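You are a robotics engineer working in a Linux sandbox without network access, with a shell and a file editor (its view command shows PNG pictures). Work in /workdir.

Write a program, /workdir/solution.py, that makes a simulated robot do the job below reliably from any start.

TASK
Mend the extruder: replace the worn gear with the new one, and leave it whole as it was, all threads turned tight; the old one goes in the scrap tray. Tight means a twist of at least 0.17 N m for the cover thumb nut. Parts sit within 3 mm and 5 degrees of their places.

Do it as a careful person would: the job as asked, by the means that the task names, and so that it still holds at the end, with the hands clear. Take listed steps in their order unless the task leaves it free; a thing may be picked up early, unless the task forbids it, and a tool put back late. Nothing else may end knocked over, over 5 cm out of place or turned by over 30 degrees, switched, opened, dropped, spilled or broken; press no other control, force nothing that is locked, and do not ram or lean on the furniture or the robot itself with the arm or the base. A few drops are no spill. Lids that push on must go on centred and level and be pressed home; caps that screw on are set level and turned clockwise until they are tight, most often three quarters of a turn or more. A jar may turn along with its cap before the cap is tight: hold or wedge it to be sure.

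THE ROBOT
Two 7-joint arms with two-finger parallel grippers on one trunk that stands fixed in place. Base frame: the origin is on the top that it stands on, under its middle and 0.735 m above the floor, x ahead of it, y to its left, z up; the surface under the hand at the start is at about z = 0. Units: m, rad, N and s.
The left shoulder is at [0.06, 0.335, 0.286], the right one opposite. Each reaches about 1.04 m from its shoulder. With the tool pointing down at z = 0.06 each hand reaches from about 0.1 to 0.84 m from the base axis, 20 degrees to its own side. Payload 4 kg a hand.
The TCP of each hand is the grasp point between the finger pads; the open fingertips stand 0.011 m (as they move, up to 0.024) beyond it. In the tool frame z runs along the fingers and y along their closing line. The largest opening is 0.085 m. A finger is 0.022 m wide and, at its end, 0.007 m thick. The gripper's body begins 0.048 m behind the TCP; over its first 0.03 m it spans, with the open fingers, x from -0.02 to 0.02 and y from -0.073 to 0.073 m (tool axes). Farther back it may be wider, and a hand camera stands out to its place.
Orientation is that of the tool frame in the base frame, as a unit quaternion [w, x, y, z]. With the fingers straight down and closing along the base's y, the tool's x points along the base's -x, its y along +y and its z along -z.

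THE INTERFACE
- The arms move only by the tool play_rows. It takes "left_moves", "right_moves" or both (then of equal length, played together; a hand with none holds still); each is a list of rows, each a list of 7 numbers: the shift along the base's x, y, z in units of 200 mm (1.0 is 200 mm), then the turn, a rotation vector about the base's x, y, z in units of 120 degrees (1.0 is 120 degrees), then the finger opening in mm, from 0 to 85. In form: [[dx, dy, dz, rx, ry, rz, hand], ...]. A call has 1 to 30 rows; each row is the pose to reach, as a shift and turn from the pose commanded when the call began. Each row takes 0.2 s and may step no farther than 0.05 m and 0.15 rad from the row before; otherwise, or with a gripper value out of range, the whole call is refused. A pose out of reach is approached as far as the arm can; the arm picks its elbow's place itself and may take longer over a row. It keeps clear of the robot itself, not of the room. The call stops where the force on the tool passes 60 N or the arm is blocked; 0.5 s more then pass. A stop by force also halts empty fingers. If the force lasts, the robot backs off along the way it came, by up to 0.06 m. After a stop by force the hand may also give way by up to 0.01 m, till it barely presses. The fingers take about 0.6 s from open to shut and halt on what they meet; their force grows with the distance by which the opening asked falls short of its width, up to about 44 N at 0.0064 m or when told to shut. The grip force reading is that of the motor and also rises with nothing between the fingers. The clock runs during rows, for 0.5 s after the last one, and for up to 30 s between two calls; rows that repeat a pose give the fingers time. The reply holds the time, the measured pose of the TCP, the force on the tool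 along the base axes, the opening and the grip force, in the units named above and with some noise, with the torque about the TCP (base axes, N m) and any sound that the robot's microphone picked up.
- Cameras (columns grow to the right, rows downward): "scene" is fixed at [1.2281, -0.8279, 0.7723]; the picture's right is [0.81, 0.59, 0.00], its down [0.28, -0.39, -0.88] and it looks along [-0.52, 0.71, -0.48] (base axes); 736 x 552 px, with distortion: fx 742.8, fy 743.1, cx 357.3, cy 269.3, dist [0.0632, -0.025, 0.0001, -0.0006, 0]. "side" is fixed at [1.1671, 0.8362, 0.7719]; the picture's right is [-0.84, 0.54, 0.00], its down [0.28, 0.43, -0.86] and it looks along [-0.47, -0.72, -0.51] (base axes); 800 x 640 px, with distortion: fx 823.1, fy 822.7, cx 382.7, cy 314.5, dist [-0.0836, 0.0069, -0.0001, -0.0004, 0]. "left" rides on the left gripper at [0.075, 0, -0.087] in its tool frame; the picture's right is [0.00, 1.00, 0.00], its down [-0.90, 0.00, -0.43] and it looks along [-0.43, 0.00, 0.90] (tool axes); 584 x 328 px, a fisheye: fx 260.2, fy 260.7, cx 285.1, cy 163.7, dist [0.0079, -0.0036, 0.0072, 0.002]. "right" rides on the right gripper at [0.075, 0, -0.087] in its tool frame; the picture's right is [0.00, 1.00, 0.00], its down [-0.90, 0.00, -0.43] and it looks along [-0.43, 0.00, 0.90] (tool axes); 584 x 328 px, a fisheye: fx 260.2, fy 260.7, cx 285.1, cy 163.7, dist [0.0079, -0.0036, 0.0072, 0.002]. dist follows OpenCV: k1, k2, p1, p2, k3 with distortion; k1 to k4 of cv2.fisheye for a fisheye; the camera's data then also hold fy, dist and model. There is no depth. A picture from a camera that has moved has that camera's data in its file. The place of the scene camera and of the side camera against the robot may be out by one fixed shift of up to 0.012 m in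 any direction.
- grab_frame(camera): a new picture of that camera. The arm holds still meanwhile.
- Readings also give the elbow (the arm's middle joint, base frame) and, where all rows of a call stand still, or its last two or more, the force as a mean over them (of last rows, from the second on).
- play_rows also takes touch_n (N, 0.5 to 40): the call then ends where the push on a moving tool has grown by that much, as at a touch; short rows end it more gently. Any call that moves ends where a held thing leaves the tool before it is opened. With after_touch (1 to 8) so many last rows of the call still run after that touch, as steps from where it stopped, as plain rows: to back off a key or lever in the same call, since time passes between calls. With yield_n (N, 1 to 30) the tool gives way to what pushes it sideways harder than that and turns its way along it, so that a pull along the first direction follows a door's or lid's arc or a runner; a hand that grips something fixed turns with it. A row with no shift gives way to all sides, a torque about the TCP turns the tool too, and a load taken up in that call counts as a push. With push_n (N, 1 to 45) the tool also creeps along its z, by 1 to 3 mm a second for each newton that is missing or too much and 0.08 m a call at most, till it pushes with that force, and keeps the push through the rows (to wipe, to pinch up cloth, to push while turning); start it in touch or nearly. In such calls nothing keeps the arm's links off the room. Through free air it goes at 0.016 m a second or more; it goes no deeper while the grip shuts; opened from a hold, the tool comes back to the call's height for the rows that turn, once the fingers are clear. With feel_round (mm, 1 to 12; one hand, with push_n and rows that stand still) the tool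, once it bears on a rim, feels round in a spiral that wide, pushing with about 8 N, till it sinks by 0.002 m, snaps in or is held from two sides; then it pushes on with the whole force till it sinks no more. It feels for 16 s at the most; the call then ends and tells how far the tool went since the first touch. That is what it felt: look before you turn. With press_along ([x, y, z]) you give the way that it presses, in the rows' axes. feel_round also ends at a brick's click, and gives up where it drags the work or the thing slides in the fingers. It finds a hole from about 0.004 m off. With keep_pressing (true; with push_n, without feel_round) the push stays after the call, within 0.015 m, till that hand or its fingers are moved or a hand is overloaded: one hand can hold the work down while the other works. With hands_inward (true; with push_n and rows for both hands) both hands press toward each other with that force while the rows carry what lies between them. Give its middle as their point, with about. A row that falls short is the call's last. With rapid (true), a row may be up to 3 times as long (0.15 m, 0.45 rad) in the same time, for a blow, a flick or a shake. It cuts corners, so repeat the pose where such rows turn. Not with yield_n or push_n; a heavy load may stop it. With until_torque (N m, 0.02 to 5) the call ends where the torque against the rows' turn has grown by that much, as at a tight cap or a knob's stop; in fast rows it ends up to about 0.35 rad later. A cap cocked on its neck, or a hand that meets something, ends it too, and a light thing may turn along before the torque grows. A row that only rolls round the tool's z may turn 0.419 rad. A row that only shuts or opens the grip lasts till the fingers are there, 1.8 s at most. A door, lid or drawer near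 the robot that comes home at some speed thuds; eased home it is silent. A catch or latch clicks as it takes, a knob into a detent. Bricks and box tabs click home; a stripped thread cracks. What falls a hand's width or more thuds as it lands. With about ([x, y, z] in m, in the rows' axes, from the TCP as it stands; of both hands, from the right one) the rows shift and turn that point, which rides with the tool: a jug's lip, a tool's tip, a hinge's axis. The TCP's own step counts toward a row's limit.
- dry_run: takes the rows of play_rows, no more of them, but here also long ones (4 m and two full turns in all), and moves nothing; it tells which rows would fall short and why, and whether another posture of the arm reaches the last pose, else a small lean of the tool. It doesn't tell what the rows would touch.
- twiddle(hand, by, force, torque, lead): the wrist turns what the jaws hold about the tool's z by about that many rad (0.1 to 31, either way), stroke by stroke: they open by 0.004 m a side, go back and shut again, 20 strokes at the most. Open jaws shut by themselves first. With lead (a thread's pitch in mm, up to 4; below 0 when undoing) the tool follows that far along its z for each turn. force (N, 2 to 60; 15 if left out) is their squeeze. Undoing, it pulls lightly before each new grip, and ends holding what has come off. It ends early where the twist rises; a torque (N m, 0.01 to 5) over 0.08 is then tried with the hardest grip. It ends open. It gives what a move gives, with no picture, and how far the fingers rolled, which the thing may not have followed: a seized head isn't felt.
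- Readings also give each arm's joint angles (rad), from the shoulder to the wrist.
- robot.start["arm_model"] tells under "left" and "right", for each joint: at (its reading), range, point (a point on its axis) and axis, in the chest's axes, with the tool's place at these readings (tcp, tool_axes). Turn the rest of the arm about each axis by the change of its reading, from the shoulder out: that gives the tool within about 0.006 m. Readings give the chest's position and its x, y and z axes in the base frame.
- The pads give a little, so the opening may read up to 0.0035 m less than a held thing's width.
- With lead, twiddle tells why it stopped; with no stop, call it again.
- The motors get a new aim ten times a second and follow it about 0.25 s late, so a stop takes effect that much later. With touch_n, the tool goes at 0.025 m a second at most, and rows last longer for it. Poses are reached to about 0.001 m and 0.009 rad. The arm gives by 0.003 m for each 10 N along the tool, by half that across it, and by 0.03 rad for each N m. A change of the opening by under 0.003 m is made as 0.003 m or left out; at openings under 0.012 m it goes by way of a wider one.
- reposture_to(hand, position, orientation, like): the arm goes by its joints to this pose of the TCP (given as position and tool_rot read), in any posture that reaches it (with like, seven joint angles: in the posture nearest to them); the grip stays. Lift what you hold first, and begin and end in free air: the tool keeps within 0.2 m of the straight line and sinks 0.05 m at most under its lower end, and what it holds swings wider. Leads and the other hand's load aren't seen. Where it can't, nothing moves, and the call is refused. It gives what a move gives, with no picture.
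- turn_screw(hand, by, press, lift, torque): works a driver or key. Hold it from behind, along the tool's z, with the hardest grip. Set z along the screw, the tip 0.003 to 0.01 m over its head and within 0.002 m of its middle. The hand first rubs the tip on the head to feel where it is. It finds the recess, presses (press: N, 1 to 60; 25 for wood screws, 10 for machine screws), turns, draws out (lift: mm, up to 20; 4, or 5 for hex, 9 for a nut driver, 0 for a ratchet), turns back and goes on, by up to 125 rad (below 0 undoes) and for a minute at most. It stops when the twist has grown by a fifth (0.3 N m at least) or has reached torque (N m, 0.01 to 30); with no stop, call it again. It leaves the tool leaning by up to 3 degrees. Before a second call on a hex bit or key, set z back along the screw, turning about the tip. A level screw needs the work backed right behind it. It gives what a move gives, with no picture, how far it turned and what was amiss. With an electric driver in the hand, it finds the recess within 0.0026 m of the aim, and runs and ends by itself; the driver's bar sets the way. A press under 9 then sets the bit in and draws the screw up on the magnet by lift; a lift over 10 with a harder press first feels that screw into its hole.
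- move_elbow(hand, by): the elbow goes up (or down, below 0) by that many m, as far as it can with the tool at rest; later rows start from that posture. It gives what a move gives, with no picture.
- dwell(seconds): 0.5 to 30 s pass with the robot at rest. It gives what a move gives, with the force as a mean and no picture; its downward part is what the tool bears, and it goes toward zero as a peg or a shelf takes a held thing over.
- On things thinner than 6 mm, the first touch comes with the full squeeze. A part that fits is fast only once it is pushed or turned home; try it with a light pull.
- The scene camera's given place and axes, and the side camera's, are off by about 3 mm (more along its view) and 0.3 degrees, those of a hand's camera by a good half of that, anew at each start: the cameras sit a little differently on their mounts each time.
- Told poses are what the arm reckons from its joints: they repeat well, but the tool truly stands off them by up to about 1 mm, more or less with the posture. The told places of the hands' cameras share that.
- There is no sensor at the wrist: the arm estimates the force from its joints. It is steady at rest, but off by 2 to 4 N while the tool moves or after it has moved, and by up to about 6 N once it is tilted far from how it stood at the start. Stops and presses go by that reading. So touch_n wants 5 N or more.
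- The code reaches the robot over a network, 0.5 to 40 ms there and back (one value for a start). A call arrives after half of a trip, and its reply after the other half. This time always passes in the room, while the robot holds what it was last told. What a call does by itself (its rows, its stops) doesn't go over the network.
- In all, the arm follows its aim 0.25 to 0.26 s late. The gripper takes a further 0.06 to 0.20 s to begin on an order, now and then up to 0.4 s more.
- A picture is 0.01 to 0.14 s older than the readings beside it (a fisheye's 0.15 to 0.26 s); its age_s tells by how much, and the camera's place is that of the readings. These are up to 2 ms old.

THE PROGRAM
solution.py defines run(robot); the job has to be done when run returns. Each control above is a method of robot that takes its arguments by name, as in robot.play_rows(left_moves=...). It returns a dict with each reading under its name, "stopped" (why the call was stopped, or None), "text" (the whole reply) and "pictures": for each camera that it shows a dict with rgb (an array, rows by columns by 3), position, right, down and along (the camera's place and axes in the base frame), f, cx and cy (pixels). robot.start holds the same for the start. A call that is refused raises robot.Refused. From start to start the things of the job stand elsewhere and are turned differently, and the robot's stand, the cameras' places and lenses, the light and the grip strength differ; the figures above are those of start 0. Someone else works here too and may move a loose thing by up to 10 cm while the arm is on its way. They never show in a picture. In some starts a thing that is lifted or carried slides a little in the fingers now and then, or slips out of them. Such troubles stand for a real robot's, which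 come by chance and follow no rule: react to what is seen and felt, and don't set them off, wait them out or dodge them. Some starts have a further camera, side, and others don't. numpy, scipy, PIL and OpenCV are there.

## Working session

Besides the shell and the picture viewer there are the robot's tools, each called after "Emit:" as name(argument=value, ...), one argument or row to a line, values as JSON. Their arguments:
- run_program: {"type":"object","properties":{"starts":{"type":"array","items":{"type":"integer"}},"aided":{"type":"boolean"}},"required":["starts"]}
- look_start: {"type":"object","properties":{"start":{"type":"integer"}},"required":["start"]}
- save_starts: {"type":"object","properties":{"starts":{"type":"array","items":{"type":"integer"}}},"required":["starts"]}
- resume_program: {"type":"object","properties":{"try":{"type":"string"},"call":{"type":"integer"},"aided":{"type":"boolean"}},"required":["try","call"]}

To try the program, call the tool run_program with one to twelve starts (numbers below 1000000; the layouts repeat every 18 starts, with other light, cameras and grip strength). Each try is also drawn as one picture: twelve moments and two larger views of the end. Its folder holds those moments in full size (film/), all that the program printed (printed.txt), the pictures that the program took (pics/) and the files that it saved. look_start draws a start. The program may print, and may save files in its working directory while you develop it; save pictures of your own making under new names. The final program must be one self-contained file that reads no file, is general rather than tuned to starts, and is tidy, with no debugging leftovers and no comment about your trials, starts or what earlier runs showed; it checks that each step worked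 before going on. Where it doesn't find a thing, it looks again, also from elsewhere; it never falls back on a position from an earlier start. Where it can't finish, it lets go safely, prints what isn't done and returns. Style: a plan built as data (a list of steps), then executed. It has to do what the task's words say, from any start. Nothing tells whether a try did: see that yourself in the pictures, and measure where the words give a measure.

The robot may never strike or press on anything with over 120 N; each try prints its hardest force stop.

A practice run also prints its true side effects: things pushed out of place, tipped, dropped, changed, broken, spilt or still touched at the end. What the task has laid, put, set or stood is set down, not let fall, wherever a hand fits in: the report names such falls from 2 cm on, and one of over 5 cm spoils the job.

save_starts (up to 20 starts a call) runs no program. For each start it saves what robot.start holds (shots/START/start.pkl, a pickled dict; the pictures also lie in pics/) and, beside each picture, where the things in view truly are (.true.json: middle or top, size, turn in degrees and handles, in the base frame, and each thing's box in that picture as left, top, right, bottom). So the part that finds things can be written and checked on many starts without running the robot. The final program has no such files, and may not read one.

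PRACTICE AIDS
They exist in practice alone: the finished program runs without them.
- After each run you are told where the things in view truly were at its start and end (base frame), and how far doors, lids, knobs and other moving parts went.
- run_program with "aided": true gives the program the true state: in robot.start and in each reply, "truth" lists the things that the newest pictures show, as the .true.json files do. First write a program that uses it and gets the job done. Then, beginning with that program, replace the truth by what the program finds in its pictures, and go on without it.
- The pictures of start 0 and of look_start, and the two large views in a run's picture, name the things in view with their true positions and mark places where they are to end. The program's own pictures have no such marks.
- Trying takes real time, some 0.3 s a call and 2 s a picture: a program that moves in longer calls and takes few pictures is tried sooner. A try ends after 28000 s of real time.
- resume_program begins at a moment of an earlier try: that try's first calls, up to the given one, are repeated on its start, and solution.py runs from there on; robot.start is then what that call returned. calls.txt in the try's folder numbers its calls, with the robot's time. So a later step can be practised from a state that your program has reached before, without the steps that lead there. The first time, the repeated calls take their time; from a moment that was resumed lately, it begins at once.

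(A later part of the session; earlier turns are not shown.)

```bash
cd /workdir; cat src/e_job.py; cat src/z_dev.py
```

```text
# ---------------------------------------------------------------- the job

HOVER = 45 * MM
STROKE = 2 * WRIST_RANGE
TIGHT = 0.22


def box_distance(points, half):
    """The distance of level points from a centred box, below 0 inside it."""
    outside = np.abs(points[..., :2]) - half
    return np.linalg.norm(np.maximum(outside, 0), axis=-1) + np.minimum(outside.max(axis=-1), 0)


class Job:
    def __init__(self, robot):
        self.start_pictures = robot.start["pictures"]
        readings = dict(robot.start)
        self.right, self.left = Arm(robot, "right", readings), Arm(robot, "left", readings)
        self.arms = {"right": self.right, "left": self.left}
        self.things = job_things()
        self.frame = None       # the extruder's pose
        self.white = {}         # how each camera shows the grey board

    # -- the room on the board

    def floor_under(self, pose):
        """The height at which a thing would stand here."""
        on_board = box_distance(self.frame.inverse().place(pose.p), BOARD_HALF) < 0
        return BOARD_TOP * on_board + TRAY_FLOOR * self.in_tray(pose, 0)

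    def in_tray(self, pose, margin):
        tray = self.things["tray"].pose
        half = TRAY.outline.points.max(axis=0)
        return tray is not None and box_distance(tray.inverse().place(pose.p), half) < -margin

    def clearance(self, points, thing):
        """The least level distance from these points to whatever else is as high as they are."""
        blocks = [(self.frame @ upright(x, y), (half_x, half_y), 0, top)
                  for x, y, half_x, half_y, top in FIXTURES]
        for other in self.things.values():
            if other is not thing and other.pose is not None:
                low, high = (f(other.kind.outline.points, axis=0) for f in (np.min, np.max))
                corner = 0 if other.kind.period else high[0]
                blocks.append((other.pose @ upright(*(low + high) / 2), (high - low) / 2 - corner,
                               corner, other.pose.p[2] + other.kind.height))
        distances = [np.where(points[..., 2] < top + 4 * MM,
                              box_distance(pose.inverse().place(points), half) - corner, 1.0)
                     for pose, half, corner, top in blocks]
        return np.min(distances, axis=(0, -1))

    def room_round(self, thing, poses, height=0.0):
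        outline = thing.kind.outline.points[::2]
        outline = np.c_[outline, np.full(len(outline), height)]
        return self.clearance(np.array([pose.place(outline) for pose in poses]), thing)

    def free_place(self, thing, arms):
        """A clear place to set the thing down that these arms reach, near its parking place."""
        if thing.kind is COVER:
            for shift in (0, -15 * MM):
                rest = self.frame @ upright(0, shift) @ COVER_REST
                if self.room_round(thing, [rest], COVER.height)[0] > 8 * MM:
                    return rest
        wish = self.frame @ upright(*(thing.parking or (-0.03, 0.14)), BOARD_TOP)
        limit = BOARD_HALF - np.abs(thing.kind.outline.points).max(axis=0) - 10 * MM
        places = [wish] + [self.frame @ upright(x, y, BOARD_TOP)
                           for x in np.arange(-limit[0], limit[0], 0.01)
                           for y in np.arange(-limit[1], limit[1], 0.01)]
        places = [place for place in places if all(arm.reaches(place, 10 * MM) for arm in arms)]
        costs = ([place.apart(wish) for place in places]
                 - 30 * np.minimum(self.room_round(thing, places), 28 * MM))
        return places[np.argmin(costs)]

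    def hand_poses(self, arm, kind, pose, grip):
        """The poses of the hand that put the part at this pose, the easiest first."""
        period = 2 * np.pi / kind.teeth if kind.teeth else kind.period or 15 * DEG
        hands = [pose @ upright(yaw=yaw) @ grip.inverse()
                 for yaw in np.arange(0, 2 * np.pi - 1e-6, period)]
        return sorted(hands, key=lambda hand: abs(wrap(hand.yaw - arm.easy_yaw))
                      + 10 * max(abs(arm.wrist_for(hand)) - 2.4, 0))

    def roomy_hand_pose(self, arm, thing, pose, grip):
        """The easiest of those poses that keeps the gripper clear of other things."""
        hands = [hand for i, hand in enumerate(self.hand_poses(arm, thing.kind, pose, grip))
                 if i == 0 or abs(arm.wrist_for(hand)) < 2.4]
        shape = arm.shape(thing.kind.opening)
        room = self.clearance(np.array([hand.place(shape) for hand in hands]), thing)
        return hands[np.argmax(np.minimum(room, 12 * MM))]

    # -- looking

    def view_of(self, camera, picture):
        if self.frame is not None and camera not in self.white:
            grid = np.mgrid[-1:1:15j, -1:1:30j].reshape(2, -1).T * (BOARD_HALF - 10 * MM)
            grey = View(picture).grey_of(self.frame.place(np.c_[grid, [BOARD_TOP] * len(grid)]))
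            if grey is not None:
                self.white[camera] = grey
        arm = self.arms.get(camera)
        return View(picture, self.white.get(camera, np.median(picture["rgb"])),
                    arm.pose.R @ arm.camera_shift if arm else 0.0)

    def look(self, camera):
        picture = self.right.call("grab_frame", camera=camera)["pictures"][camera]
        return self.view_of(camera, picture)

    def look_down_on(self, arm, place, yaw, height):
        """A picture from a hand that is as nearly over the place as it reaches."""
        hand = upright(*place.p[:2], height, yaw) @ upright(20 * MM)
        out = (hand.p - arm.shoulder) * [1, 1, 0]
        hand.p -= out * max(1 - (REACH - 15 * MM) / np.linalg.norm(out), 0)
        hand = hand @ upright(yaw=np.clip(arm.wrist_for(hand), -2.2, 2.2) - arm.wrist_for(hand))
        self.clear_way_for(arm)
        arm.travel(hand)
        return self.look(arm.side)

    def spot(self, view, thing, centre, reach):
        """The thing's pose if the view shows it near centre, apart from the other things."""
        for pose in view.find(thing.kind, centre, reach):
            if thing.kind is WORN_GEAR and self.in_tray(pose, 0):
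                return pose
            if self.clearance(pose.p[None] + 4 * MM * UP, thing) > 4 * MM:
                return pose
        return None

    def spot_near(self, view, thing, reach=0.02):
        return self.spot(view, thing, thing.pose, (reach, reach))

    def search(self, thing):
        """Looks for a loose thing from one viewpoint after another."""
        def views():
            if thing.kind in (NEW_GEAR, TRAY):
                yield from (self.look(camera) for camera in self.start_pictures
                            if camera not in self.arms)
            near = [] if thing.pose is None else [thing.pose]
            for yaw in (0, 90 * DEG, -90 * DEG):
                for place in near + [self.frame @ upright(0, y) for y in (0.15, -0.15)]:
                    arm = self.arm_for(place)
                    yield self.look_down_on(arm, place, arm.easy_yaw + yaw, 0.22)

        for view in views():
            pose = self.spot(view, thing, self.frame.raised(BOARD_TOP), BOARD_HALF + 0.03)
            if pose is not None:
                thing.pose = pose.at_height(self.floor_under(pose))
                return
        raise Setback(f"the {thing.name} is nowhere to be seen")

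    # -- handling

    def arm_for(self, pose):
        return self.right if self.right.reaches(pose) else self.left

    def stand_by(self, arm):
        place = upright(0.43, 1.1 * arm.shoulder[1], 0.3, arm.aim.yaw)
        if arm.aim.apart(place) > 0.02:
            wrist = arm.wrist_for(place)
            arm.travel(place @ upright(yaw=np.clip(wrist, -1.8, 1.8) - wrist))

    def clear_way_for(self, arm):
        self.stand_by(self.left if arm is self.right else self.right)

    def usual_grip(self, kind):
        return upright(*kind.grip, -90 * DEG).inverse()

    def hover_over(self, arm, thing):
        """Follows a loose thing till it lies at rest under the hand; returns the pose to grasp it."""
        for _ in range(10):
            if not arm.reaches(thing.pose):
                raise Setback(f"the {thing.name} has moved out of the {arm.side} hand's reach")
            self.clear_way_for(arm)
            grip = self.usual_grip(thing.kind)
            hand = self.roomy_hand_pose(arm, thing, upright(*thing.pose.p, thing.pose.yaw), grip)
            arm.travel(hand.raised(HOVER), thing.kind.opening)
            view = self.look(arm.side)
            seen = self.spot_near(view, thing) or self.spot_near(view, thing, 0.11)
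            if seen is None:
                self.search(thing)
                continue
            if thing.kind is COVER:
                seen = view.fit(COVER, seen, [6 * MM, 6 * MM, 11 * MM, 7 * DEG, 0, 2 * DEG], seen.R)
            moved, thing.pose = seen.apart(thing.pose), seen
            if thing.kind is not COVER:
                thing.pose = seen.at_height(self.floor_under(seen))
            if moved < 3 * MM:
                level = upright(*thing.pose.p, thing.pose.yaw)
                if not thing.kind.period:
                    return upright(*(level @ grip.inverse()).p, hand.yaw)
                return min(self.hand_poses(arm, thing.kind, level, grip),
                           key=lambda option: abs(wrap(option.yaw - hand.yaw)))
        raise Setback(f"the {thing.name} does not keep still")

    def take_loose(self, arm, thing):
        hand = self.hover_over(arm, thing)
        tips = FINGER_LENGTH if thing.kind.width < 0.06 else 15.5 * MM
        hand = hand.at_height(max(hand.p[2], self.floor_under(hand) + tips + 0.5 * MM))
        if arm.aim.apart(hand) > 1.5 * MM or abs(wrap(hand.yaw - arm.aim.yaw)) > DEG:
            arm.glide(hand.raised(HOVER))
        if arm.feel_down(hand, 0, 7, gently_from=0) > 3 * MM:
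            raise Setback(f"the fingers came down on something beside the {thing.name}")
        arm.set_jaws(0)
        if not arm.grasps(thing.kind):
            raise Setback(f"the fingers did not get hold of the {thing.name}")
        arm.held, arm.grip = thing, arm.pose.inverse() @ thing.pose
        arm.glide(arm.aim.raised(30 * MM))
        if thing.kind is not WORN_GEAR:
            arm.grip = self.grip_seen(arm, self.look(arm.side), 0)
        arm.rise()

    def take_seated(self, thing):
        arm, kind = self.right, thing.kind
        self.clear_way_for(arm)
        hand = self.hand_poses(arm, kind, self.frame @ thing.seat, self.usual_grip(kind))[0]
        arm.travel(hand.raised(30 * MM), kind.opening)
        if kind is NUT:
            self.unscrew(thing, hand)
        else:
            arm.feel_down(hand, 0, 8, gently_from=0)
            self.close_on_seated(thing)
            arm.relax()
        arm.held, arm.grip = thing, self.usual_grip(kind)
        for _ in range(3):
            if not arm.move(arm.aim.at_height(hand.p[2] + kind.lead_in + 5 * MM), 4 * MM, touch_n=20):
                break
            arm.relax()
        else:
            arm.held = None
            raise Setback(f"the {thing.name} sticks in its seat")
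        thing.seated = False
        arm.rise()

    def close_on_seated(self, thing):
        self.right.set_jaws(0)
        if not self.right.grasps(thing.kind):
            thing.seated = False
            raise Setback(f"the {thing.name} is not in its seat")

    def unscrew(self, nut, hand):
        arm = self.right
        arm.roll(-WRIST_RANGE - arm.wrist)
        arm.feel_down(upright(*hand.p, arm.aim.yaw), 0, 8, gently_from=0)
        for _ in range(14):
            self.close_on_seated(nut)
            arm.roll(STROKE)
            nut.strokes += 1
            if arm.tug():
                return
            arm.roll(-STROKE, NUT.opening - 5 * MM, rise=0.8 * MM * (nut.strokes < 8))
        raise Setback(f"the {nut.name} does not come undone")

    def take(self, arm, thing):
        """Gets the thing into this hand, by way of the other hand and the board if need be."""
        if arm.held is thing:
            return
        other = self.left if arm is self.right else self.right
        if other.held is thing or (arm is self.left if thing.seated else not arm.reaches(thing.pose)):
            if not (other.held is thing or thing.seated or other.reaches(thing.pose)):
                raise Setback(f"neither hand reaches the {thing.name}")
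            self.take(other, thing)
            self.set_down(other, self.free_place(thing, [arm, other]))
        if thing.seated:
            self.take_seated(thing)
        else:
            self.take_loose(arm, thing)

    def grip_seen(self, arm, view, depth):
        """The held part's pose in the hand, no farther than depth above or below the last."""
        kind, hand = arm.held.kind, arm.pose
        turns = [0, 5 * DEG, 6 * DEG] if kind.period else [0, 0, 0]
        return hand.inverse() @ view.fit(kind, hand @ arm.grip, [8 * MM, 4 * MM, depth] + turns, hand.R)

    def check_grip(self, arm):
        """Measures the part in the fingers anew, with its depth too if it has slid."""
        view = self.look(arm.side)
        if arm.held.kind.hue is None:
            return
        grip = self.grip_seen(arm, view, 0)
        if abs(grip.p[0] - arm.grip.p[0]) > 0.8 * MM:
            grip = self.grip_seen(arm, view, 8 * MM)
        arm.grip = grip

    def set_down(self, arm, place):
        thing = arm.held
        hand = self.roomy_hand_pose(arm, thing, place, arm.grip)
        hand = upright(*hand.p, hand.yaw)
        arm.travel(hand.raised(40 * MM))
        if arm.feel_down(hand, 12 * MM, 6) > 12 * MM:
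            raise Setback(f"something is in the way of the {thing.name}")
        thing.pose = (arm.pose @ arm.grip).at_height(place.p[2])
        arm.let_go(thing.kind.opening)
        arm.glide(hand.raised(HOVER))
        seen = self.spot_near(self.look(arm.side), thing)
        if seen is None:
            self.search(thing)
        else:
            thing.pose = seen

    # -- the steps of the plan

    def find_extruder(self):
        arm = self.right

        def views():
            yield from (self.view_of(*item) for item in self.start_pictures.items())
            self.stand_by(arm)
            yield self.look("scene")
            for y in (-0.25, -0.05, 0.1):
                yield self.look_down_on(arm, upright(0.53, y), -45 * DEG, 0.3)

        self.clear_way_for(arm)
        height = self.things["cover"].seat.p[2]
        for view in views():
            for rough in view.find(COVER, upright(0.55, 0, height), (0.25, 0.4), 3)[:1]:
                hands = [upright(*rough.p[:2], TRAVEL_HEIGHT, rough.yaw + side * 90 * DEG)
                         for side in (-1, 1)]
                arm.travel(min(hands, key=lambda hand: abs(arm.wrist_for(hand))), 85 * MM)
                arm.easy_yaw, self.left.easy_yaw = arm.aim.yaw, arm.aim.yaw + np.pi
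                for cover in self.look("right").find(COVER, rough, (0.03, 0.03), 1):
                    return self.measure_extruder(cover)
        raise Setback("the extruder is nowhere to be seen")

    def measure_extruder(self, cover):
        """Views from several turns of the wrist give both its pose and the camera's true place."""
        arm = self.right
        arm.camera_shift = np.zeros(3)
        arm.glide(upright(*cover.p[:2], 0.152, arm.easy_yaw))
        middle, views, hands, covers = arm.wrist, [], [], []
        for quarter in (2, 1, -2, -1, 0):
            if abs(middle + quarter * np.pi / 2) < WRIST_RANGE:
                arm.roll(middle + quarter * np.pi / 2 - arm.wrist)
                arm.glide(arm.aim)
                views.append(self.look("right"))
                hands.append(arm.pose)
                covers.append(views[-1].fit(COVER, cover, [8 * MM, 8 * MM, 8 * MM, 0, 0, 3 * DEG]))
                if views[-1].match(COVER, covers[-1]) < 0.3:
                    raise Setback("the extruder's cover is not seen clearly")
        system = np.concatenate([np.c_[np.eye(2), -hand.R[:2, :2]] for hand in hands])
        seen = np.array([pose.p for pose in covers])
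        shift = np.linalg.lstsq(system, seen[:, :2].ravel(), rcond=None)[0][2:]
        arm.camera_shift = np.r_[shift, cover.p[2] - seen[:, 2].mean()]
        centre = covers[-1].p + hands[-1].R @ arm.camera_shift
        frames = [upright(*centre[:2], 0, covers[-1].yaw + yaw) for yaw in (0, np.pi)]
        handle = self.things["idler"].seat.place(np.array([[0.039, 0, IDLER.height]]))
        self.frame = max(frames, key=lambda frame: sum(
            view.sample(view.cues(IDLER)[0], frame.place(handle))[0] for view in views))
        for thing in self.things.values():
            if thing.seated:
                thing.pose = self.frame @ thing.seat
        for camera, picture in self.start_pictures.items():
            self.view_of(camera, picture)

    def remove(self, thing):
        if thing.seated or self.right.held is thing:
            self.take(self.right, thing)
            self.set_down(self.right, self.free_place(thing, [self.right]))
        else:
            self.search(thing)

    def scrap(self, gear):
        tray = self.things["tray"]
        arm = self.arm_for(tray.pose)
        self.take(arm, gear)
        for _ in range(6):
            view = self.look_down_on(arm, tray.pose, arm.easy_yaw, 0.19)
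            seen = self.spot_near(view, tray, 0.11)
            if seen is None:
                tray.pose = None
                self.search(tray)
                raise Setback("the tray is no longer where it was")
            moved, tray.pose = seen.apart(tray.pose), seen
            if moved < 3 * MM:
                break
        if not arm.reaches(tray.pose, -10 * MM):
            raise Setback(f"the tray is out of the {arm.side} hand's reach")
        self.set_down(arm, tray.pose.raised(TRAY_FLOOR))
        tray.pose = self.spot_near(self.look_down_on(arm, tray.pose, arm.aim.yaw, 0.17), tray, 0.11) \
            or tray.pose
        if not self.in_tray(gear.pose, 15 * MM):
            raise Setback("the worn gear is not in the tray")

    def line_up(self, thing, wrist=None):
        """Holds the part just over its seat, by what the camera shows of it in the fingers."""
        arm, seat = self.right, self.frame @ thing.seat
        hand = self.hand_poses(arm, thing.kind, seat, arm.grip)[0]
        if wrist is not None:
            hand = Pose(hand.p, turn((wrist - arm.wrist_for(hand)) * UP) @ hand.R)
        arm.travel(upright(*hand.p, hand.yaw).raised(thing.kind.lead_in + 12 * MM))
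        self.check_grip(arm)
        if thing.kind.period or thing.kind.teeth:
            hand = self.hand_poses(arm, thing.kind, seat, arm.grip)[0]
        else:
            hand = Pose(seat.p - arm.aim.R @ arm.grip.p, arm.aim.R)
        arm.glide(hand.raised(thing.kind.lead_in + 4 * MM))
        return hand

    def back_off(self, thing, hand):
        """Lifts a part that would not go in, and grips it afresh on the board."""
        self.right.move(self.right.aim.at_height(hand.p[2] + thing.kind.lead_in + 8 * MM), 4 * MM)
        self.set_down(self.right, self.free_place(thing, [self.right]))
        raise Setback(f"the {thing.name} did not go into its seat")

    def install(self, thing):
        arm, kind = self.right, thing.kind
        self.take(arm, thing)
        hand = self.line_up(thing)
        for offset in (0, 1.5 * MM, -1.5 * MM):
            if offset:
                arm.move(arm.aim.at_height(hand.p[2] + kind.lead_in + 4 * MM), 4 * MM)
                arm.glide((hand @ upright(offset)).raised(kind.lead_in + 4 * MM))
            if arm.feel_down(hand @ upright(offset), 5 * MM, 8, kind.lead_in) < 4 * MM:
                break
        else:
            self.back_off(thing, hand)
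        thing.seated, thing.pose = True, self.frame @ thing.seat
        arm.let_go(kind.opening)
        arm.move(arm.aim.raised(35 * MM), 10 * MM)
        if kind.hue is not None:
            view = self.look_down_on(arm, thing.pose, arm.aim.yaw, TRAVEL_HEIGHT)
            seen = view.fit(kind, thing.pose, [2 * MM, 2 * MM, 0, 0, 0, 2 * DEG * bool(kind.period)])
            if view.match(kind, seen) < 0.4:
                raise Setback(f"the {thing.name} is not seen in its seat")

    def start_thread(self, nut):
        arm = self.right
        self.take(arm, nut)
        hand = self.line_up(nut, WRIST_RANGE - 0.2)
        for offset in (0, 2 * MM, -2 * MM):
            if offset:
                arm.glide((hand @ upright(offset)).raised(NUT.lead_in + 4 * MM))
            arm.feel_down((hand @ upright(offset)).raised(5.5 * MM), 5 * MM, 6)
            arm.move(arm.aim.at_height(arm.pose.p[2] - 2 * MM), MM)
            arm.move(arm.aim @ Pose(arm.grip.p, np.eye(3)) @ upright(yaw=-60 * DEG)
                     @ Pose(-arm.grip.p, np.eye(3)))
            arm.move(arm.aim.at_height(arm.pose.p[2]))
            if not arm.tug():
                nut.seated, nut.pose = True, self.frame @ nut.seat
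                return arm.let_go(NUT.opening - 3 * MM)
        self.back_off(nut, hand)

    def tighten(self, nut):
        arm, opening = self.right, NUT.opening - 5 * MM
        if not nut.seated:
            self.start_thread(nut)
        hand = upright(*nut.pose.place(np.array(NUT.grip)), arm.aim.yaw).raised(MM)
        arm.travel(hand.raised(20 * MM) if arm.aim.apart(hand) > 8 * MM else hand, NUT.opening)
        arm.glide(hand)
        turned, was_stopped = 0.0, False
        while turned < nut.strokes * STROKE - 1:
            arm.roll(WRIST_RANGE - arm.wrist, opening)
            self.close_on_seated(nut)
            start = arm.pose.yaw
            stopped = arm.roll(-STROKE, until_torque=0.25)
            angle = (start + 0.3 - arm.pose.yaw) % (2 * np.pi) - 0.3
            turned += max(angle, 0.3)
            if stopped and was_stopped and angle < 1.0:
                break
            was_stopped = stopped
        arm.roll(1.0 - arm.wrist, opening)
        for _ in range(6):
            reply = arm.call("twiddle", hand="right", by=3.0, force=20, torque=TIGHT, lead=1.0)
            arm.aim, arm.landings, arm.jaws = arm.pose, 1, NUT.opening
            if "torque asked" in (reply["stopped"] or "") and abs(reply["fingers rolled"]) < 0.4:
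                return arm.rise()
            arm.glide(upright(*hand.p, arm.aim.yaw))
        raise Setback(f"the {nut.name} does not come tight")

    def inspect(self):
        """The cover lies flat in its place only if everything under it is home."""
        cover = self.things["cover"].pose
        view = self.look_down_on(self.right, cover, self.right.easy_yaw, TRAVEL_HEIGHT)
        seen = view.fit(COVER, cover, [5 * MM, 5 * MM, 8 * MM, 0, 0, 4 * DEG])
        if view.match(COVER, seen) < 0.3 or np.linalg.norm(seen.p - cover.p) > 2.5 * MM:
            raise Setback("the cover does not lie in its place")

    # -- between the steps

    def recover(self):
        """Frees the hands of whatever they have not got hold of, and lifts them."""
        for arm in self.arms.values():
            if arm.held is None and arm.jaws == 0:
                arm.set_jaws(min(max(arm.opening + 12 * MM, 30 * MM), 85 * MM))
            arm.rise()

    def withdraw(self):
        for arm in self.arms.values():
            if arm.held is not None:
                self.set_down(arm, self.free_place(arm.held, [arm]))
        for arm in self.arms.values():
            self.stand_by(arm)


PLAN = [
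    (Job.find_extruder, None),
    (Job.search, "new gear"),
    (Job.search, "tray"),
    (Job.remove, "first nut"),
    (Job.remove, "second nut"),
    (Job.remove, "cover"),
    (Job.remove, "bearing"),
    (Job.remove, "idler"),
    (Job.scrap, "worn gear"),
    (Job.install, "new gear"),
    (Job.install, "idler"),
    (Job.install, "bearing"),
    (Job.install, "cover"),
    (Job.start_thread, "first nut"),
    (Job.tighten, "first nut"),
    (Job.start_thread, "second nut"),
    (Job.tighten, "second nut"),
    (Job.inspect, None),
]
TRIES = 5


def describe(step):
    action, name = step
    return f"{action.__name__.replace('_', ' ')} {name or ''}".strip()


def carry_out(job, step, troubles):
    action, name = step
    for attempt in range(TRIES):
        try:
            if attempt:
                job.recover()
            action(job, *[job.things[name]] if name else [])
            return True
        except troubles as trouble:
            print(f"{describe(step)}: {trouble}")
    return False


def run(robot):
    job = Job(robot)
    troubles = (Setback, robot.Refused)
    left_to_do = list(PLAN)
    while left_to_do and carry_out(job, left_to_do[0], troubles):
        left_to_do.pop(0)
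    carry_out(job, (Job.recover, None), troubles)
    carry_out(job, (Job.withdraw, None), troubles)
    print("Not done: " + ", ".join(map(describe, left_to_do)) if left_to_do else
          "The extruder is whole again with its new gear, and the worn gear is in the tray.")


# ================= development tail (logging only) =================
import pickle, traceback, time as _time
_log = open("log.txt", "w"); _count = [0, 0]
def _f(v, n=1): return "(" + " ".join(f"{x:.{n}f}" for x in v) + ")"
def _p(P): return "None" if P is None else f"{_f(P.p*1000)} yaw{P.yaw/DEG:.1f} tilt{P.tilt/DEG:.1f}"
def LOG(*a): print(*a, file=_log, flush=True)
_call = Arm.call
def _logged(self, control, **kw):
    rep = _call(self, control, **kw); _count[0] += 1; r = self.readings
    a = self if control != "grab_frame" else None
    if a is None:
        _count[1] += 1; cam = kw["camera"]; pic = dict(rep["pictures"][cam])
        pic["state"] = {k: v for k, v in r.items() if k not in ("pictures", "text", "arm_model")}
        j = _job[0]; arm = j.arms.get(cam)
        pic["white"] = j.white.get(cam); pic["shift"] = arm.camera_shift if arm else None
        pic["held"] = (arm.held.name, arm.grip.p, arm.grip.R) if arm and arm.held else None
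        pickle.dump(pic, open(f"p{_count[1]:03d}.pkl", "wb"))
        LOG(f"  #{_count[0]} t={r['t']} PIC p{_count[1]:03d} {cam}")
        if arm and arm.held and "truth" in r:
            for t in r["truth"]:
                c = np.array([*t["centre"][:2], t["foot_top_z"][0]]) if "foot_top_z" in t else None
                if c is not None and arm.held.name.split()[-1] in t["name"] and np.linalg.norm(c - arm.pose.p) < .05 and ("thumb" in t["name"]) == (arm.held.kind is NUT):
                    LOG("      truth in hand", t["name"], _f(arm.pose.inverse().place(c) * 1000), "tilt", t["tilt"])
        return rep
    extra = [l for l in rep["text"].split("\n") if not l.startswith(("left_", "right_", "chest", "t:")) and "joints allow" not in l and l.strip()]
    extra = [l.replace("the force on the tool changed by as much as was asked; the commanded pose now lies on the row's line, as far along as the tool got", "TOUCH") for l in extra]
    s = a.side; opts = {k: v for k, v in kw.items() if not k.endswith("_moves")}
    LOG(f"  #{_count[0]} t={r['t']} {s[0]} {traceback.extract_stack()[-3].name}<{traceback.extract_stack()[-4].name} {opts or ''} {_p(a.pose)} F{_f(r[s+'_force'],0)} Tz{r[s+'_torque'][2]:.2f} o={a.opening*1000:.1f}/{r[s+'_gripper_force']:.0f} w={a.wrist:.2f} ez={r[s+'_elbow'][2]:.2f}", extra or "")
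    return rep
Arm.call = _logged
_job = [None]; _init = Job.__init__
def _init2(self, robot): _init(self, robot); _job[0] = self
Job.__init__ = _init2
def _wrap(cls, name, show):
    inner = getattr(cls, name)
    def outer(self, *a, **k):
        out = inner(self, *a, **k); LOG("    =", name, show(self, out, *a)); return out
    outer.__name__ = name; setattr(cls, name, outer)
_wrap(Job, "spot", lambda j, o, v, t, *a: f"{t.name} {_p(o)}" + ("" if o is None else f" m{v.match(t.kind, o):.2f}"))
_wrap(Job, "grip_seen", lambda j, o, arm, v, d: f"{arm.held.name} depth{d*1000:.0f} {_p(o)} was {_p(arm.grip)}")
_wrap(Job, "measure_extruder", lambda j, o, c: f"{_p(j.frame)} shift {_f(j.right.camera_shift*1000, 2)} white {j.white}")
_wrap(Arm, "feel_down", lambda a, o, *r: f"short {o*1000:.1f}")
_wrap(Arm, "tug", lambda a, o: o)
_fd = Arm.feel_down
def _fd2(self, *a, **k):
    if self.held: self.call("grab_frame", camera=self.side)
    return _fd(self, *a, **k)
Arm.feel_down = _fd2
_carry = carry_out
def carry_out(job, step, troubles):
    LOG("STEP", describe(step), "call", _count[0])
    pickle.dump(dict(frame=job.frame and (job.frame.p, job.frame.R), white=job.white, step=describe(step),
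                     arms={s: (a.camera_shift, a.easy_yaw, a.jaws) for s, a in job.arms.items()},
                     things={n: (t.seated, t.pose and (t.pose.p, t.pose.R), t.strokes) for n, t in job.things.items()}), open(f"state{_count[0]:03d}.pk", "wb"))
    return _carry(job, step, troubles)
_print = print
def print(*a, **k):
    _print(*a, **k)
    if "file" not in k: _print("!!", *a, file=_log, flush=True)
```

```bash
cd /workdir; cat dev/vt.py; cat dev/lg; ls dev; ls runs | tail -30; cat runs/011_start1/log.txt | head -120 | cut -c1-200
```

```text
import sys,glob,json,pickle,time; sys.path.insert(0,'/workdir/dev')
import vw
for f in ('a_head','b_parts','c_view'): exec(open(f'/workdir/src/{f}.py').read())
np.set_printoptions(precision=2,suppress=True,linewidth=220)
def q2m(q): return Rotation.from_quat([q[1], q[2], q[3], q[0]]).as_matrix()
FLIP=np.diag([-1.,1,-1])
def hand(c,h='right'): s=c['state']; return Pose(np.array(s[h+'_position']),q2m(s[h+'_tool_rot'])@FLIP)
def whitefor(c,p):
    G=np.stack(np.meshgrid(np.linspace(-.14,.14,15),np.linspace(-.29,.29,30),[0]),-1).reshape(-1,3)+[p[0],p[1],.011]
    return View(c).grey_of(G)
def fp(P): 
    v=np.degrees(Rotation.from_matrix(P.R@turn(-P.yaw*UP)).as_rotvec()); return '(%.2f %.2f %.2f | tx%.1f ty%.1f yaw%.1f)'%(*P.p*1000,v[0],v[1],np.degrees(P.yaw))
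def draw(v,kind,pose,S=4,half=60):
    u,w=v.pixels(pose.place(np.array([0,0,kind.height/2]))); x0=int(np.clip(u-half,0,v.rgb.shape[1]-2*half)); y0=int(np.clip(w-half,0,v.rgb.shape[0]-2*half))
    im=vw.gam(cv2.resize(v.data['rgb'][y0:y0+2*half,x0:x0+2*half],None,fx=S,fy=S,interpolation=cv2.INTER_CUBIC)).copy()
    a,b=v.edge_pairs(kind,pose)
    P=np.where((np.linalg.norm(a-b,axis=1)<.0026)[:,None],(a+b)/2,a)
    for u,w in zip(*v.pixels(pose.place(P))): cv2.circle(im,(int((u-x0+.5)*S),int((w-y0+.5)*S)),1,(255,0,255),-1)
    return im
def L(f):
    c=vw.load(f); arm='right' if c['model']=='fisheye' else None
    st=c.get('state'); sh=0.0
    if c.get('shift') is not None:
        side=min(('left','right'),key=lambda h:np.linalg.norm(np.array(st[h+'_position'])-c['position'])); c['side']=side
        sh=hand(c,side).R@c['shift']
    w=c.get('white'); w=np.median(c['rgb']) if w is None else w
    return c,View(c,w,sh)
def truth(c,name): return [t for t in c['state'].get('truth',[]) if name in t['name']]
def tpose(t,off=(0,0)):
    P=upright(*t['centre'][:2],t['foot_top_z'][0],np.radians(t['yaw']-90)); return P@upright(-off[0],-off[1])
#!/bin/bash
# lg run from to
awk -v a=$2 -v b=$3 '{ if (match($0,/^  #[0-9]+/)) n=substr($0,4,RLENGTH-3)+0; if (n>=a && n<=b) print }' /workdir/runs/$1/log.txt | sed 's/; the commanded.*//; s/ t=[0-9.]*//; s/ tilt0\.[0-4]//g; s/move<//; s/stopped in row/row/; s/ (right hand)//; s/ was (.*//; '"s/'touch_n': //" | cut -c1-${4:-170}
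cal0.npy
cal0.pkl
cal9.pkl
cal9_away.pkl
cal9_base.pkl
cal9_clip.5.pkl
cal9_clip.pkl
cal9_sil.pkl
e1.py
e2.py
e3.py
e4.py
e5.py
e6.py
e7.py
g1.py
g2.py
g3.py
g4.py
g5.py
geo.py
lg
lib0.py
lib1.py
sol_011.py
src_011
t1.py
t10.py
t11.py
t2.py
t3.py
t4.py
t5.py
t6.py
t7.py
t8.py
t9.py
tr.py
vt.py
vw.py
003_start0
004_start0
005_start0
006_start0
007_start0
008_start0
009_start1
009_start2
009_start3
009_start4
009_start5
009_start6
009_start7
009_start8
010_start0
010_start2
010_start4
011_start1
011_start10
011_start11
011_start12
011_start13
011_start14
011_start3
011_start5
011_start6
011_start7
011_start8
011_start9
012_start12
STEP find extruder call 0
  #1 t=2.8 l move<glide  (430.0 369.5 299.9) yaw73.2 tilt0.2 F(1 2 2) Tz-0.09 o=85.1/0 w=-1.93 ez=0.70 
  #2 t=5.6 r roll<travel  (400.7 -224.5 368.4) yaw-99.7 tilt0.1 F(-0 -1 -1) Tz0.03 o=85.1/0 w=1.09 ez=0.70 
  #3 t=7.9 r move<glide  (572.6 -70.6 168.3) yaw-89.8 tilt0.1 F(-1 0 -0) Tz0.15 o=85.1/0 w=1.02 ez=0.59 
  #4 t=7.9 PIC p001 right
  #5 t=9.0 r move<glide  (569.7 -71.1 152.1) yaw-89.8 tilt0.1 F(0 0 -0) Tz0.00 o=85.1/0 w=1.01 ez=0.59 
  #6 t=12.7 r roll<measure_extruder  (569.7 -70.6 151.6) yaw90.2 tilt0.3 F(-0 1 -0) Tz0.08 o=85.1/0 w=-1.47 ez=0.52 
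  #7 t=13.6 r move<glide  (569.8 -70.9 151.8) yaw90.3 tilt0.3 F(-0 1 -0) Tz0.09 o=85.1/0 w=-1.47 ez=0.52 
  #8 t=13.6 PIC p002 right
  #9 t=15.3 r roll<measure_extruder  (569.7 -70.4 152.7) yaw142.3 tilt0.0 F(1 0 -1) Tz-0.06 o=85.1/0 w=-0.91 ez=0.59 
  #10 t=16.2 r move<glide  (569.7 -70.4 151.8) yaw142.1 tilt0.0 F(1 0 -1) Tz-0.05 o=85.1/0 w=-0.91 ez=0.59 
  #11 t=16.2 PIC p003 right
  #12 t=18.5 r roll<measure_extruder  (570.1 -70.5 151.9) yaw-107.2 tilt0.1 F(1 1 -0) Tz-0.06 o=85.1/0 w=0.26 ez=0.52 
  #13 t=19.4 r move<glide  (569.7 -70.8 151.6) yaw-107.5 tilt0.2 F(1 0 -0) Tz-0.05 o=85.1/0 w=0.26 ez=0.52 
  #14 t=19.4 PIC p004 right
    = measure_extruder (570.0 -68.7 0.0) yaw0.2 tilt0.0 shift (-1.46 0.29 -0.00) white {'scene': array([96.85467, 96.80482, 90.80482], dtype=float32), 'right': array([82.338776, 84.10615 , 79.28775 ],
STEP search new gear call 14
  #15 t=19.4 PIC p005 scene
    = spot new gear (473.8 -12.8 11.0) yaw3.3 tilt0.0 m0.68
STEP search tray call 15
  #16 t=19.4 PIC p006 scene
    = spot tray None
  #17 t=19.4 PIC p007 side
    = spot tray (647.0 157.5 11.0) yaw90.1 tilt0.0 m1.00
STEP remove first nut call 17
  #18 t=22.7 r move<glide  (569.2 -70.7 168.2) yaw-107.5 tilt0.0 F(2 -0 -1) Tz-0.01 o=85.1/0 w=0.27 ez=0.53 
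  #19 t=24.1 r move<glide  (569.8 -120.7 167.4) yaw-89.6 tilt0.3 F(1 -1 -1) Tz0.08 o=38.5/0 w=0.60 ez=0.53 
  #20 t=25.0 r move<glide  (569.7 -120.2 158.7) yaw-89.7 tilt0.3 F(1 -1 -1) Tz0.08 o=38.5/0 w=0.59 ez=0.53 
  #21 t=28.1 r roll<unscrew  (569.8 -119.9 158.4) yaw90.0 tilt0.1 F(1 0 -1) Tz0.04 o=38.5/0 w=-1.33 ez=0.52 
  #22 t=30.2 r move<feel_down {'touch_n': 8} (570.3 -120.7 128.1) yaw90.2 tilt0.3 F(1 -0 -1) Tz0.09 o=38.5/0 w=-1.31 ez=0.51 
    = feel_down short 0.1
  #23 t=31.6 r set_jaws<close_on_seated  (569.8 -120.6 128.3) yaw90.2 tilt0.3 F(-1 -0 -0) Tz0.12 o=24.9/35 w=-1.31 ez=0.51 
  #24 t=36.4 r roll<unscrew  (570.3 -121.0 129.6) yaw22.5 tilt0.3 F(-3 -2 0) Tz-0.02 o=24.9/35 w=2.45 ez=0.48 
  #25 t=37.7 r move<tug  (570.4 -121.0 129.6) yaw22.4 tilt0.2 F(1 1 -9) Tz0.03 o=24.9/35 w=2.45 ez=0.48 
  #26 t=38.9 r move<tug  (570.4 -121.0 129.6) yaw22.4 tilt0.3 F(-1 -1 0) Tz0.01 o=24.9/35 w=2.45 ez=0.48 
    = tug False
  #27 t=44.0 r roll<unscrew  (570.1 -120.5 128.8) yaw90.0 tilt0.4 F(1 -0 -2) Tz-0.08 o=33.7/0 w=-1.31 ez=0.51 
  #28 t=45.4 r set_jaws<close_on_seated  (569.7 -120.2 128.6) yaw90.0 tilt0.4 F(1 0 -1) Tz-0.05 o=24.4/34 w=-1.31 ez=0.51 
  #29 t=50.2 r roll<unscrew  (570.7 -120.8 129.9) yaw22.7 tilt0.3 F(-4 -2 -1) Tz0.00 o=24.4/35 w=2.45 ez=0.48 
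  #30 t=51.6 r move<tug  (570.7 -120.8 129.9) yaw22.4 tilt0.3 F(0 0 -12) Tz0.03 o=24.4/34 w=2.45 ez=0.48 
  #31 t=52.7 r move<tug  (570.7 -120.8 129.9) yaw22.4 tilt0.3 F(-1 -1 -0) Tz0.02 o=24.4/35 w=2.45 ez=0.48 
    = tug False
  #32 t=58.0 r roll<unscrew  (569.9 -121.3 129.0) yaw89.7 tilt0.3 F(0 -1 -1) Tz0.08 o=33.2/0 w=-1.31 ez=0.51 
  #33 t=59.1 r set_jaws<close_on_seated  (569.8 -120.6 130.7) yaw90.2 tilt0.2 F(-1 0 2) Tz0.08 o=24.0/35 w=-1.31 ez=0.51 
  #34 t=63.9 r roll<unscrew  (570.6 -121.0 131.7) yaw22.4 tilt0.4 F(-4 -2 3) Tz0.03 o=24.0/35 w=2.45 ez=0.48 
  #35 t=65.3 r move<tug  (570.7 -121.0 131.8) yaw22.5 tilt0.2 F(0 0 -8) Tz0.04 o=24.0/35 w=2.45 ez=0.48 
  #36 t=66.4 r move<tug  (570.7 -121.0 131.8) yaw22.4 tilt0.2 F(-2 -1 3) Tz0.03 o=24.0/34 w=2.45 ez=0.48 
    = tug False
  #37 t=71.7 r roll<unscrew  (570.5 -121.2 130.5) yaw90.0 tilt0.2 F(0 1 -1) Tz-0.01 o=34.1/0 w=-1.31 ez=0.51 
  #38 t=73.0 r set_jaws<close_on_seated  (570.2 -121.0 130.6) yaw89.8 tilt0.2 F(-1 0 -1) Tz-0.02 o=24.4/35 w=-1.31 ez=0.51 
  #39 t=77.9 r roll<unscrew  (570.3 -121.0 131.6) yaw22.3 tilt0.3 F(-1 -0 2) Tz-0.01 o=24.4/35 w=2.44 ez=0.48 
  #40 t=79.2 r move<tug  (570.3 -121.0 131.6) yaw22.3 tilt0.3 F(2 1 -11) Tz-0.02 o=24.4/35 w=2.44 ez=0.48 
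  #41 t=80.4 r move<tug  (570.3 -121.0 131.6) yaw22.0 tilt0.2 F(-1 -1 1) Tz-0.02 o=24.4/35 w=2.44 ez=0.48 
    = tug False
  #42 t=85.7 r roll<unscrew  (569.6 -120.3 131.8) yaw89.9 tilt0.3 F(1 0 0) Tz-0.11 o=33.7/0 w=-1.31 ez=0.51 
  #43 t=87.1 r set_jaws<close_on_seated  (570.3 -121.2 131.5) yaw90.0 tilt0.3 F(1 0 0) Tz-0.13 o=24.9/35 w=-1.31 ez=0.51 
  #44 t=92.0 r roll<unscrew  (570.1 -121.1 132.8) yaw22.3 tilt0.2 F(-1 1 2) Tz0.04 o=24.9/34 w=2.44 ez=0.48 
  #45 t=93.4 r move<tug  (570.1 -121.1 132.8) yaw22.3 tilt0.3 F(2 2 -8) Tz0.07 o=24.9/35 w=2.45 ez=0.48 
  #46 t=94.5 r move<tug  (570.1 -121.1 132.8) yaw22.3 tilt0.2 F(-0 0 1) Tz0.07 o=24.9/35 w=2.45 ez=0.48 
    = tug False
  #47 t=99.8 r roll<unscrew  (570.4 -120.4 132.2) yaw90.0 tilt0.2 F(1 -0 -1) Tz-0.10 o=33.7/0 w=-1.32 ez=0.52 
  #48 t=100.9 r set_jaws<close_on_seated  (570.3 -120.6 132.4) yaw89.8 tilt0.1 F(1 0 -1) Tz-0.13 o=24.4/35 w=-1.33 ez=0.52 
  #49 t=105.7 r roll<unscrew  (570.8 -120.9 133.3) yaw22.4 tilt0.2 F(-1 -0 2) Tz0.03 o=24.4/35 w=2.42 ez=0.46 
  #50 t=107.0 r move<tug  (570.8 -120.8 133.3) yaw22.4 tilt0.3 F(2 1 -8) Tz0.05 o=24.4/34 w=2.42 ez=0.46 
  #51 t=108.2 r move<tug  (570.9 -120.9 133.3) yaw22.3 tilt0.4 F(0 -1 1) Tz0.04 o=24.4/35 w=2.42 ez=0.46 
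    = tug False
  #52 t=113.5 r roll<unscrew  (570.6 -120.8 133.3) yaw89.8 tilt0.3 F(1 1 0) Tz0.05 o=33.2/0 w=-1.36 ez=0.53 
  #53 t=114.6 r set_jaws<close_on_seated  (570.3 -120.6 132.9) yaw89.8 tilt0.2 F(0 1 1) Tz-0.07 o=24.0/35 w=-1.37 ez=0.53 
  #54 t=119.4 r roll<unscrew  (570.8 -121.0 134.4) yaw22.5 tilt0.2 F(-2 -1 2) Tz0.02 o=24.0/34 w=2.46 ez=0.49 
  #55 t=120.8 r move<tug  (570.8 -121.0 134.4) yaw22.3 tilt0.2 F(1 1 -8) Tz0.01 o=24.0/35 w=2.46 ez=0.49 
  #56 t=121.9 r move<tug  (570.8 -121.0 134.4) yaw22.3 tilt0.1 F(-1 -1 1) Tz-0.01 o=24.0/34 w=2.46 ez=0.49 
    = tug False
  #57 t=127.2 r roll<unscrew  (570.5 -120.8 134.1) yaw89.8 tilt0.2 F(1 -1 -1) Tz-0.07 o=34.1/0 w=-1.37 ez=0.53 
  #58 t=128.6 r set_jaws<close_on_seated  (570.5 -120.7 133.6) yaw90.1 tilt0.2 F(1 -1 -1) Tz-0.09 o=24.9/35 w=-1.36 ez=0.53 
  #59 t=133.4 r roll<unscrew  (570.7 -120.7 134.4) yaw22.5 tilt0.2 F(1 1 2) Tz-0.02 o=24.9/35 w=2.47 ez=0.49 
  #60 t=134.8 r move<tug  (570.1 -120.9 138.4) yaw22.3 tilt0.2 F(1 0 -1) Tz-0.04 o=24.9/35 w=2.46 ez=0.49 
    = tug True
  #61 t=135.7 r move<take_seated {'touch_n': 20} (570.3 -120.7 140.5) yaw22.3 tilt0.2 F(1 0 -1) Tz-0.03 o=24.9/35 w=2.47 ez=0.49 
  #62 t=136.6 r move<glide  (570.4 -120.5 168.3) yaw22.3 tilt0.2 F(0 1 -1) Tz0.07 o=24.9/34 w=2.49 ez=0.51 
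  #63 t=138.8 r roll<travel  (569.5 -120.3 168.5) yaw-80.7 tilt0.3 F(0 0 -2) Tz-0.01 o=24.9/35 w=1.42 ez=0.61 
  #64 t=140.2 r move<glide  (615.4 -198.5 168.1) yaw-90.0 tilt0.1 F(1 -0 -1) Tz0.00 o=24.9/35 w=1.43 ez=0.60 
  #65 t=141.5 r move<glide  (616.0 -198.9 78.0) yaw-90.0 tilt0.1 F(-0 -1 0) Tz0.01 o=24.9/35 w=1.44 ez=0.57 
  #66 t=141.5 PIC p008 right
      truth in hand cover thumb nut (1.1 -0.0 -27.0) tilt 0
  #67 t=143.7 r move<feel_down {'touch_n': 6} (615.1 -198.3 48.2) yaw-89.9 tilt0.1 F(0 0 -0) Tz0.01 o=24.9/35 w=1.44 ez=0.55 
  #68 t=145.8 r move<feel_down {'touch_n': 6} (615.2 -198.5 38.6) yaw-89.9 tilt0.1 F(0 -1 1) Tz0.10 o=24.9/34 w=1.45 ez=0.55 ['stopped in row 8 (right hand): TOUCH']
    = feel_down short 0.6
  #69 t=146.9 r set_jaws<let_go  (615.2 -198.4 38.6) yaw-89.9 tilt0.1 F(1 -1 0) Tz0.10 o=38.5/0 w=1.45 ez=0.55 
  #70 t=148.1 r move<glide  (615.5 -198.6 82.9) yaw-90.0 tilt0.1 F(1 -0 -1) Tz-0.05 o=38.5/0 w=1.44 ez=0.57 
  #71 t=148.1 PIC p009 right
    = spot first nut (615.8 -198.3 11.0) yaw0.1 tilt0.1 m1.42
STEP remove second nut call 71
  #72 t=149.5 r move<glide  (615.7 -198.2 168.4) yaw-89.9 tilt0.1 F(2 0 -0) Tz-0.13 o=38.5/0 w=1.42 ez=0.60 
  #73 t=151.4 r move<glide  (570.0 -16.7 167.6) yaw-89.9 tilt0.2 F(1 0 -0) Tz-0.07 o=38.5/0 w=1.09 ez=0.58 
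  #74 t=152.3 r move<glide  (570.1 -16.9 157.8) yaw-89.9 tilt0.1 F(1 0 -1) Tz0.02 o=38.5/0 w=1.09 ez=0.58 
  #75 t=156.4 r roll<unscrew  (570.2 -16.6 158.3) yaw61.3 tilt0.3 F(0 0 -2) Tz0.04 o=38.5/0 w=-2.08 ez=0.50 
  #76 t=158.3 r move<feel_down {'touch_n': 8} (569.5 -16.9 127.5) yaw61.5 tilt0.3 F(0 0 0) Tz-0.01 o=38.5/0 w=-2.06 ez=0.48 
    = feel_down short -0.5
  #77 t=159.6 r set_jaws<close_on_seated  (569.9 -17.0 127.8) yaw61.5 tilt0.3 F(1 0 0) Tz0.00 o=24.9/35 w=-2.06 ez=0.48 
  #78 t=164.6 r roll<unscrew  (570.1 -16.9 129.1) yaw-6.3 tilt0.1 F(-0 0 2) Tz-0.08 o=24.9/35 w=1.96 ez=0.49 
  #79 t=165.9 r move<tug  (570.0 -17.0 129.1) yaw-6.2 tilt0.1 F(2 2 -10) Tz-0.03 o=24.9/35 w=1.96 ez=0.49 
  #80 t=167.1 r move<tug  (570.0 -16.9 129.1) yaw-6.2 tilt0.2 F(-1 -1 0) Tz-0.03 o=24.9/35 w=1.96 ez=0.49 
    = tug False
  #81 t=172.5 r roll<unscrew  (569.6 -16.2 128.5) yaw61.1 tilt0.3 F(0 0 -0) Tz-0.05 o=33.7/0 w=-2.09 ez=0.50 
  #82 t=173.8 r set_jaws<close_on_seated  (569.9 -16.7 129.2) yaw61.5 tilt0.3 F(1 1 2) Tz-0.04 o=24.4/34 w=-2.09 ez=0.50 
  #83 t=178.8 r roll<unscrew  (570.4 -17.2 130.4) yaw-6.0 tilt0.1 F(0 -0 2) Tz0.00 o=24.4/35 w=1.93 ez=0.48 
  #84 t=180.1 r move<tug  (570.4 -17.2 130.5) yaw-6.2 tilt0.2 F(5 1 -7) Tz-0.01 o=24.4/34 w=1.93 ez=0.48 
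  #85 t=181.2 r move<tug  (570.3 -17.1 130.4) yaw-6.2 tilt0.2 F(3 -1 1) Tz-0.01 o=24.4/35 w=1.93 ez=0.48 
    = tug False
  #86 t=186.8 r roll<unscrew  (569.7 -16.5 129.9) yaw61.2 tilt0.4 F(0 0 -1) Tz0.05 o=33.2/0 w=-2.13 ez=0.51 
  #87 t=188.1 r set_jaws<close_on_seated  (569.9 -16.7 129.6) yaw61.3 tilt0.4 F(1 0 -1) Tz0.05 o=24.4/35 w=-2.13 ez=0.51 
  #88 t=193.2 r roll<unscrew  (570.1 -16.9 130.8) yaw-6.0 tilt0.2 F(0 0 2) Tz0.03 o=24.0/35 w=1.99 ez=0.50 
  #89 t=194.5 r move<tug  (570.1 -16.8 130.8) yaw-6.3 tilt0.4 F(2 2 -7) Tz0.02 o=24.0/35 w=1.99 ez=0.50 
  #90 t=195.8 r move<tug  (570.1 -16.8 130.8) yaw-6.3 tilt0.4 F(-0 0 2) Tz0.00 o=24.0/34 w=1.99 ez=0.50 
    = tug False
  #91 t=201.3 r roll<unscrew  (569.2 -16.3 130.3) yaw61.4 tilt0.3 F(1 -1 -1) Tz0.06 o=33.2/0 w=-2.09 ez=0.50 
  #92 t=202.5 r set_jaws<close_on_seated  (570.0 -16.8 130.7) yaw61.4 tilt0.0 F(3 1 -1) Tz-0.02 o=24.9/35 w=-2.09 ez=0.50 
  #93 t=207.4 r roll<unscrew  (570.1 -16.9 132.1) yaw-6.0 tilt0.2 F(0 -1 2) Tz-0.05 o=24.9/35 w=1.93 ez=0.48 
  #94 t=208.8 r move<tug  (570.1 -16.9 132.1) yaw-6.1 tilt0.0 F(2 1 -9) Tz-0.05 o=24.9/35 w=1.93 ez=0.48 
  #95 t=209.9 r move<tug  (570.1 -16.9 132.1) yaw-6.2 tilt0.0 F(1 -0 -0) Tz-0.05 o=24.9/35 w=1.93 ez=0.48 
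```

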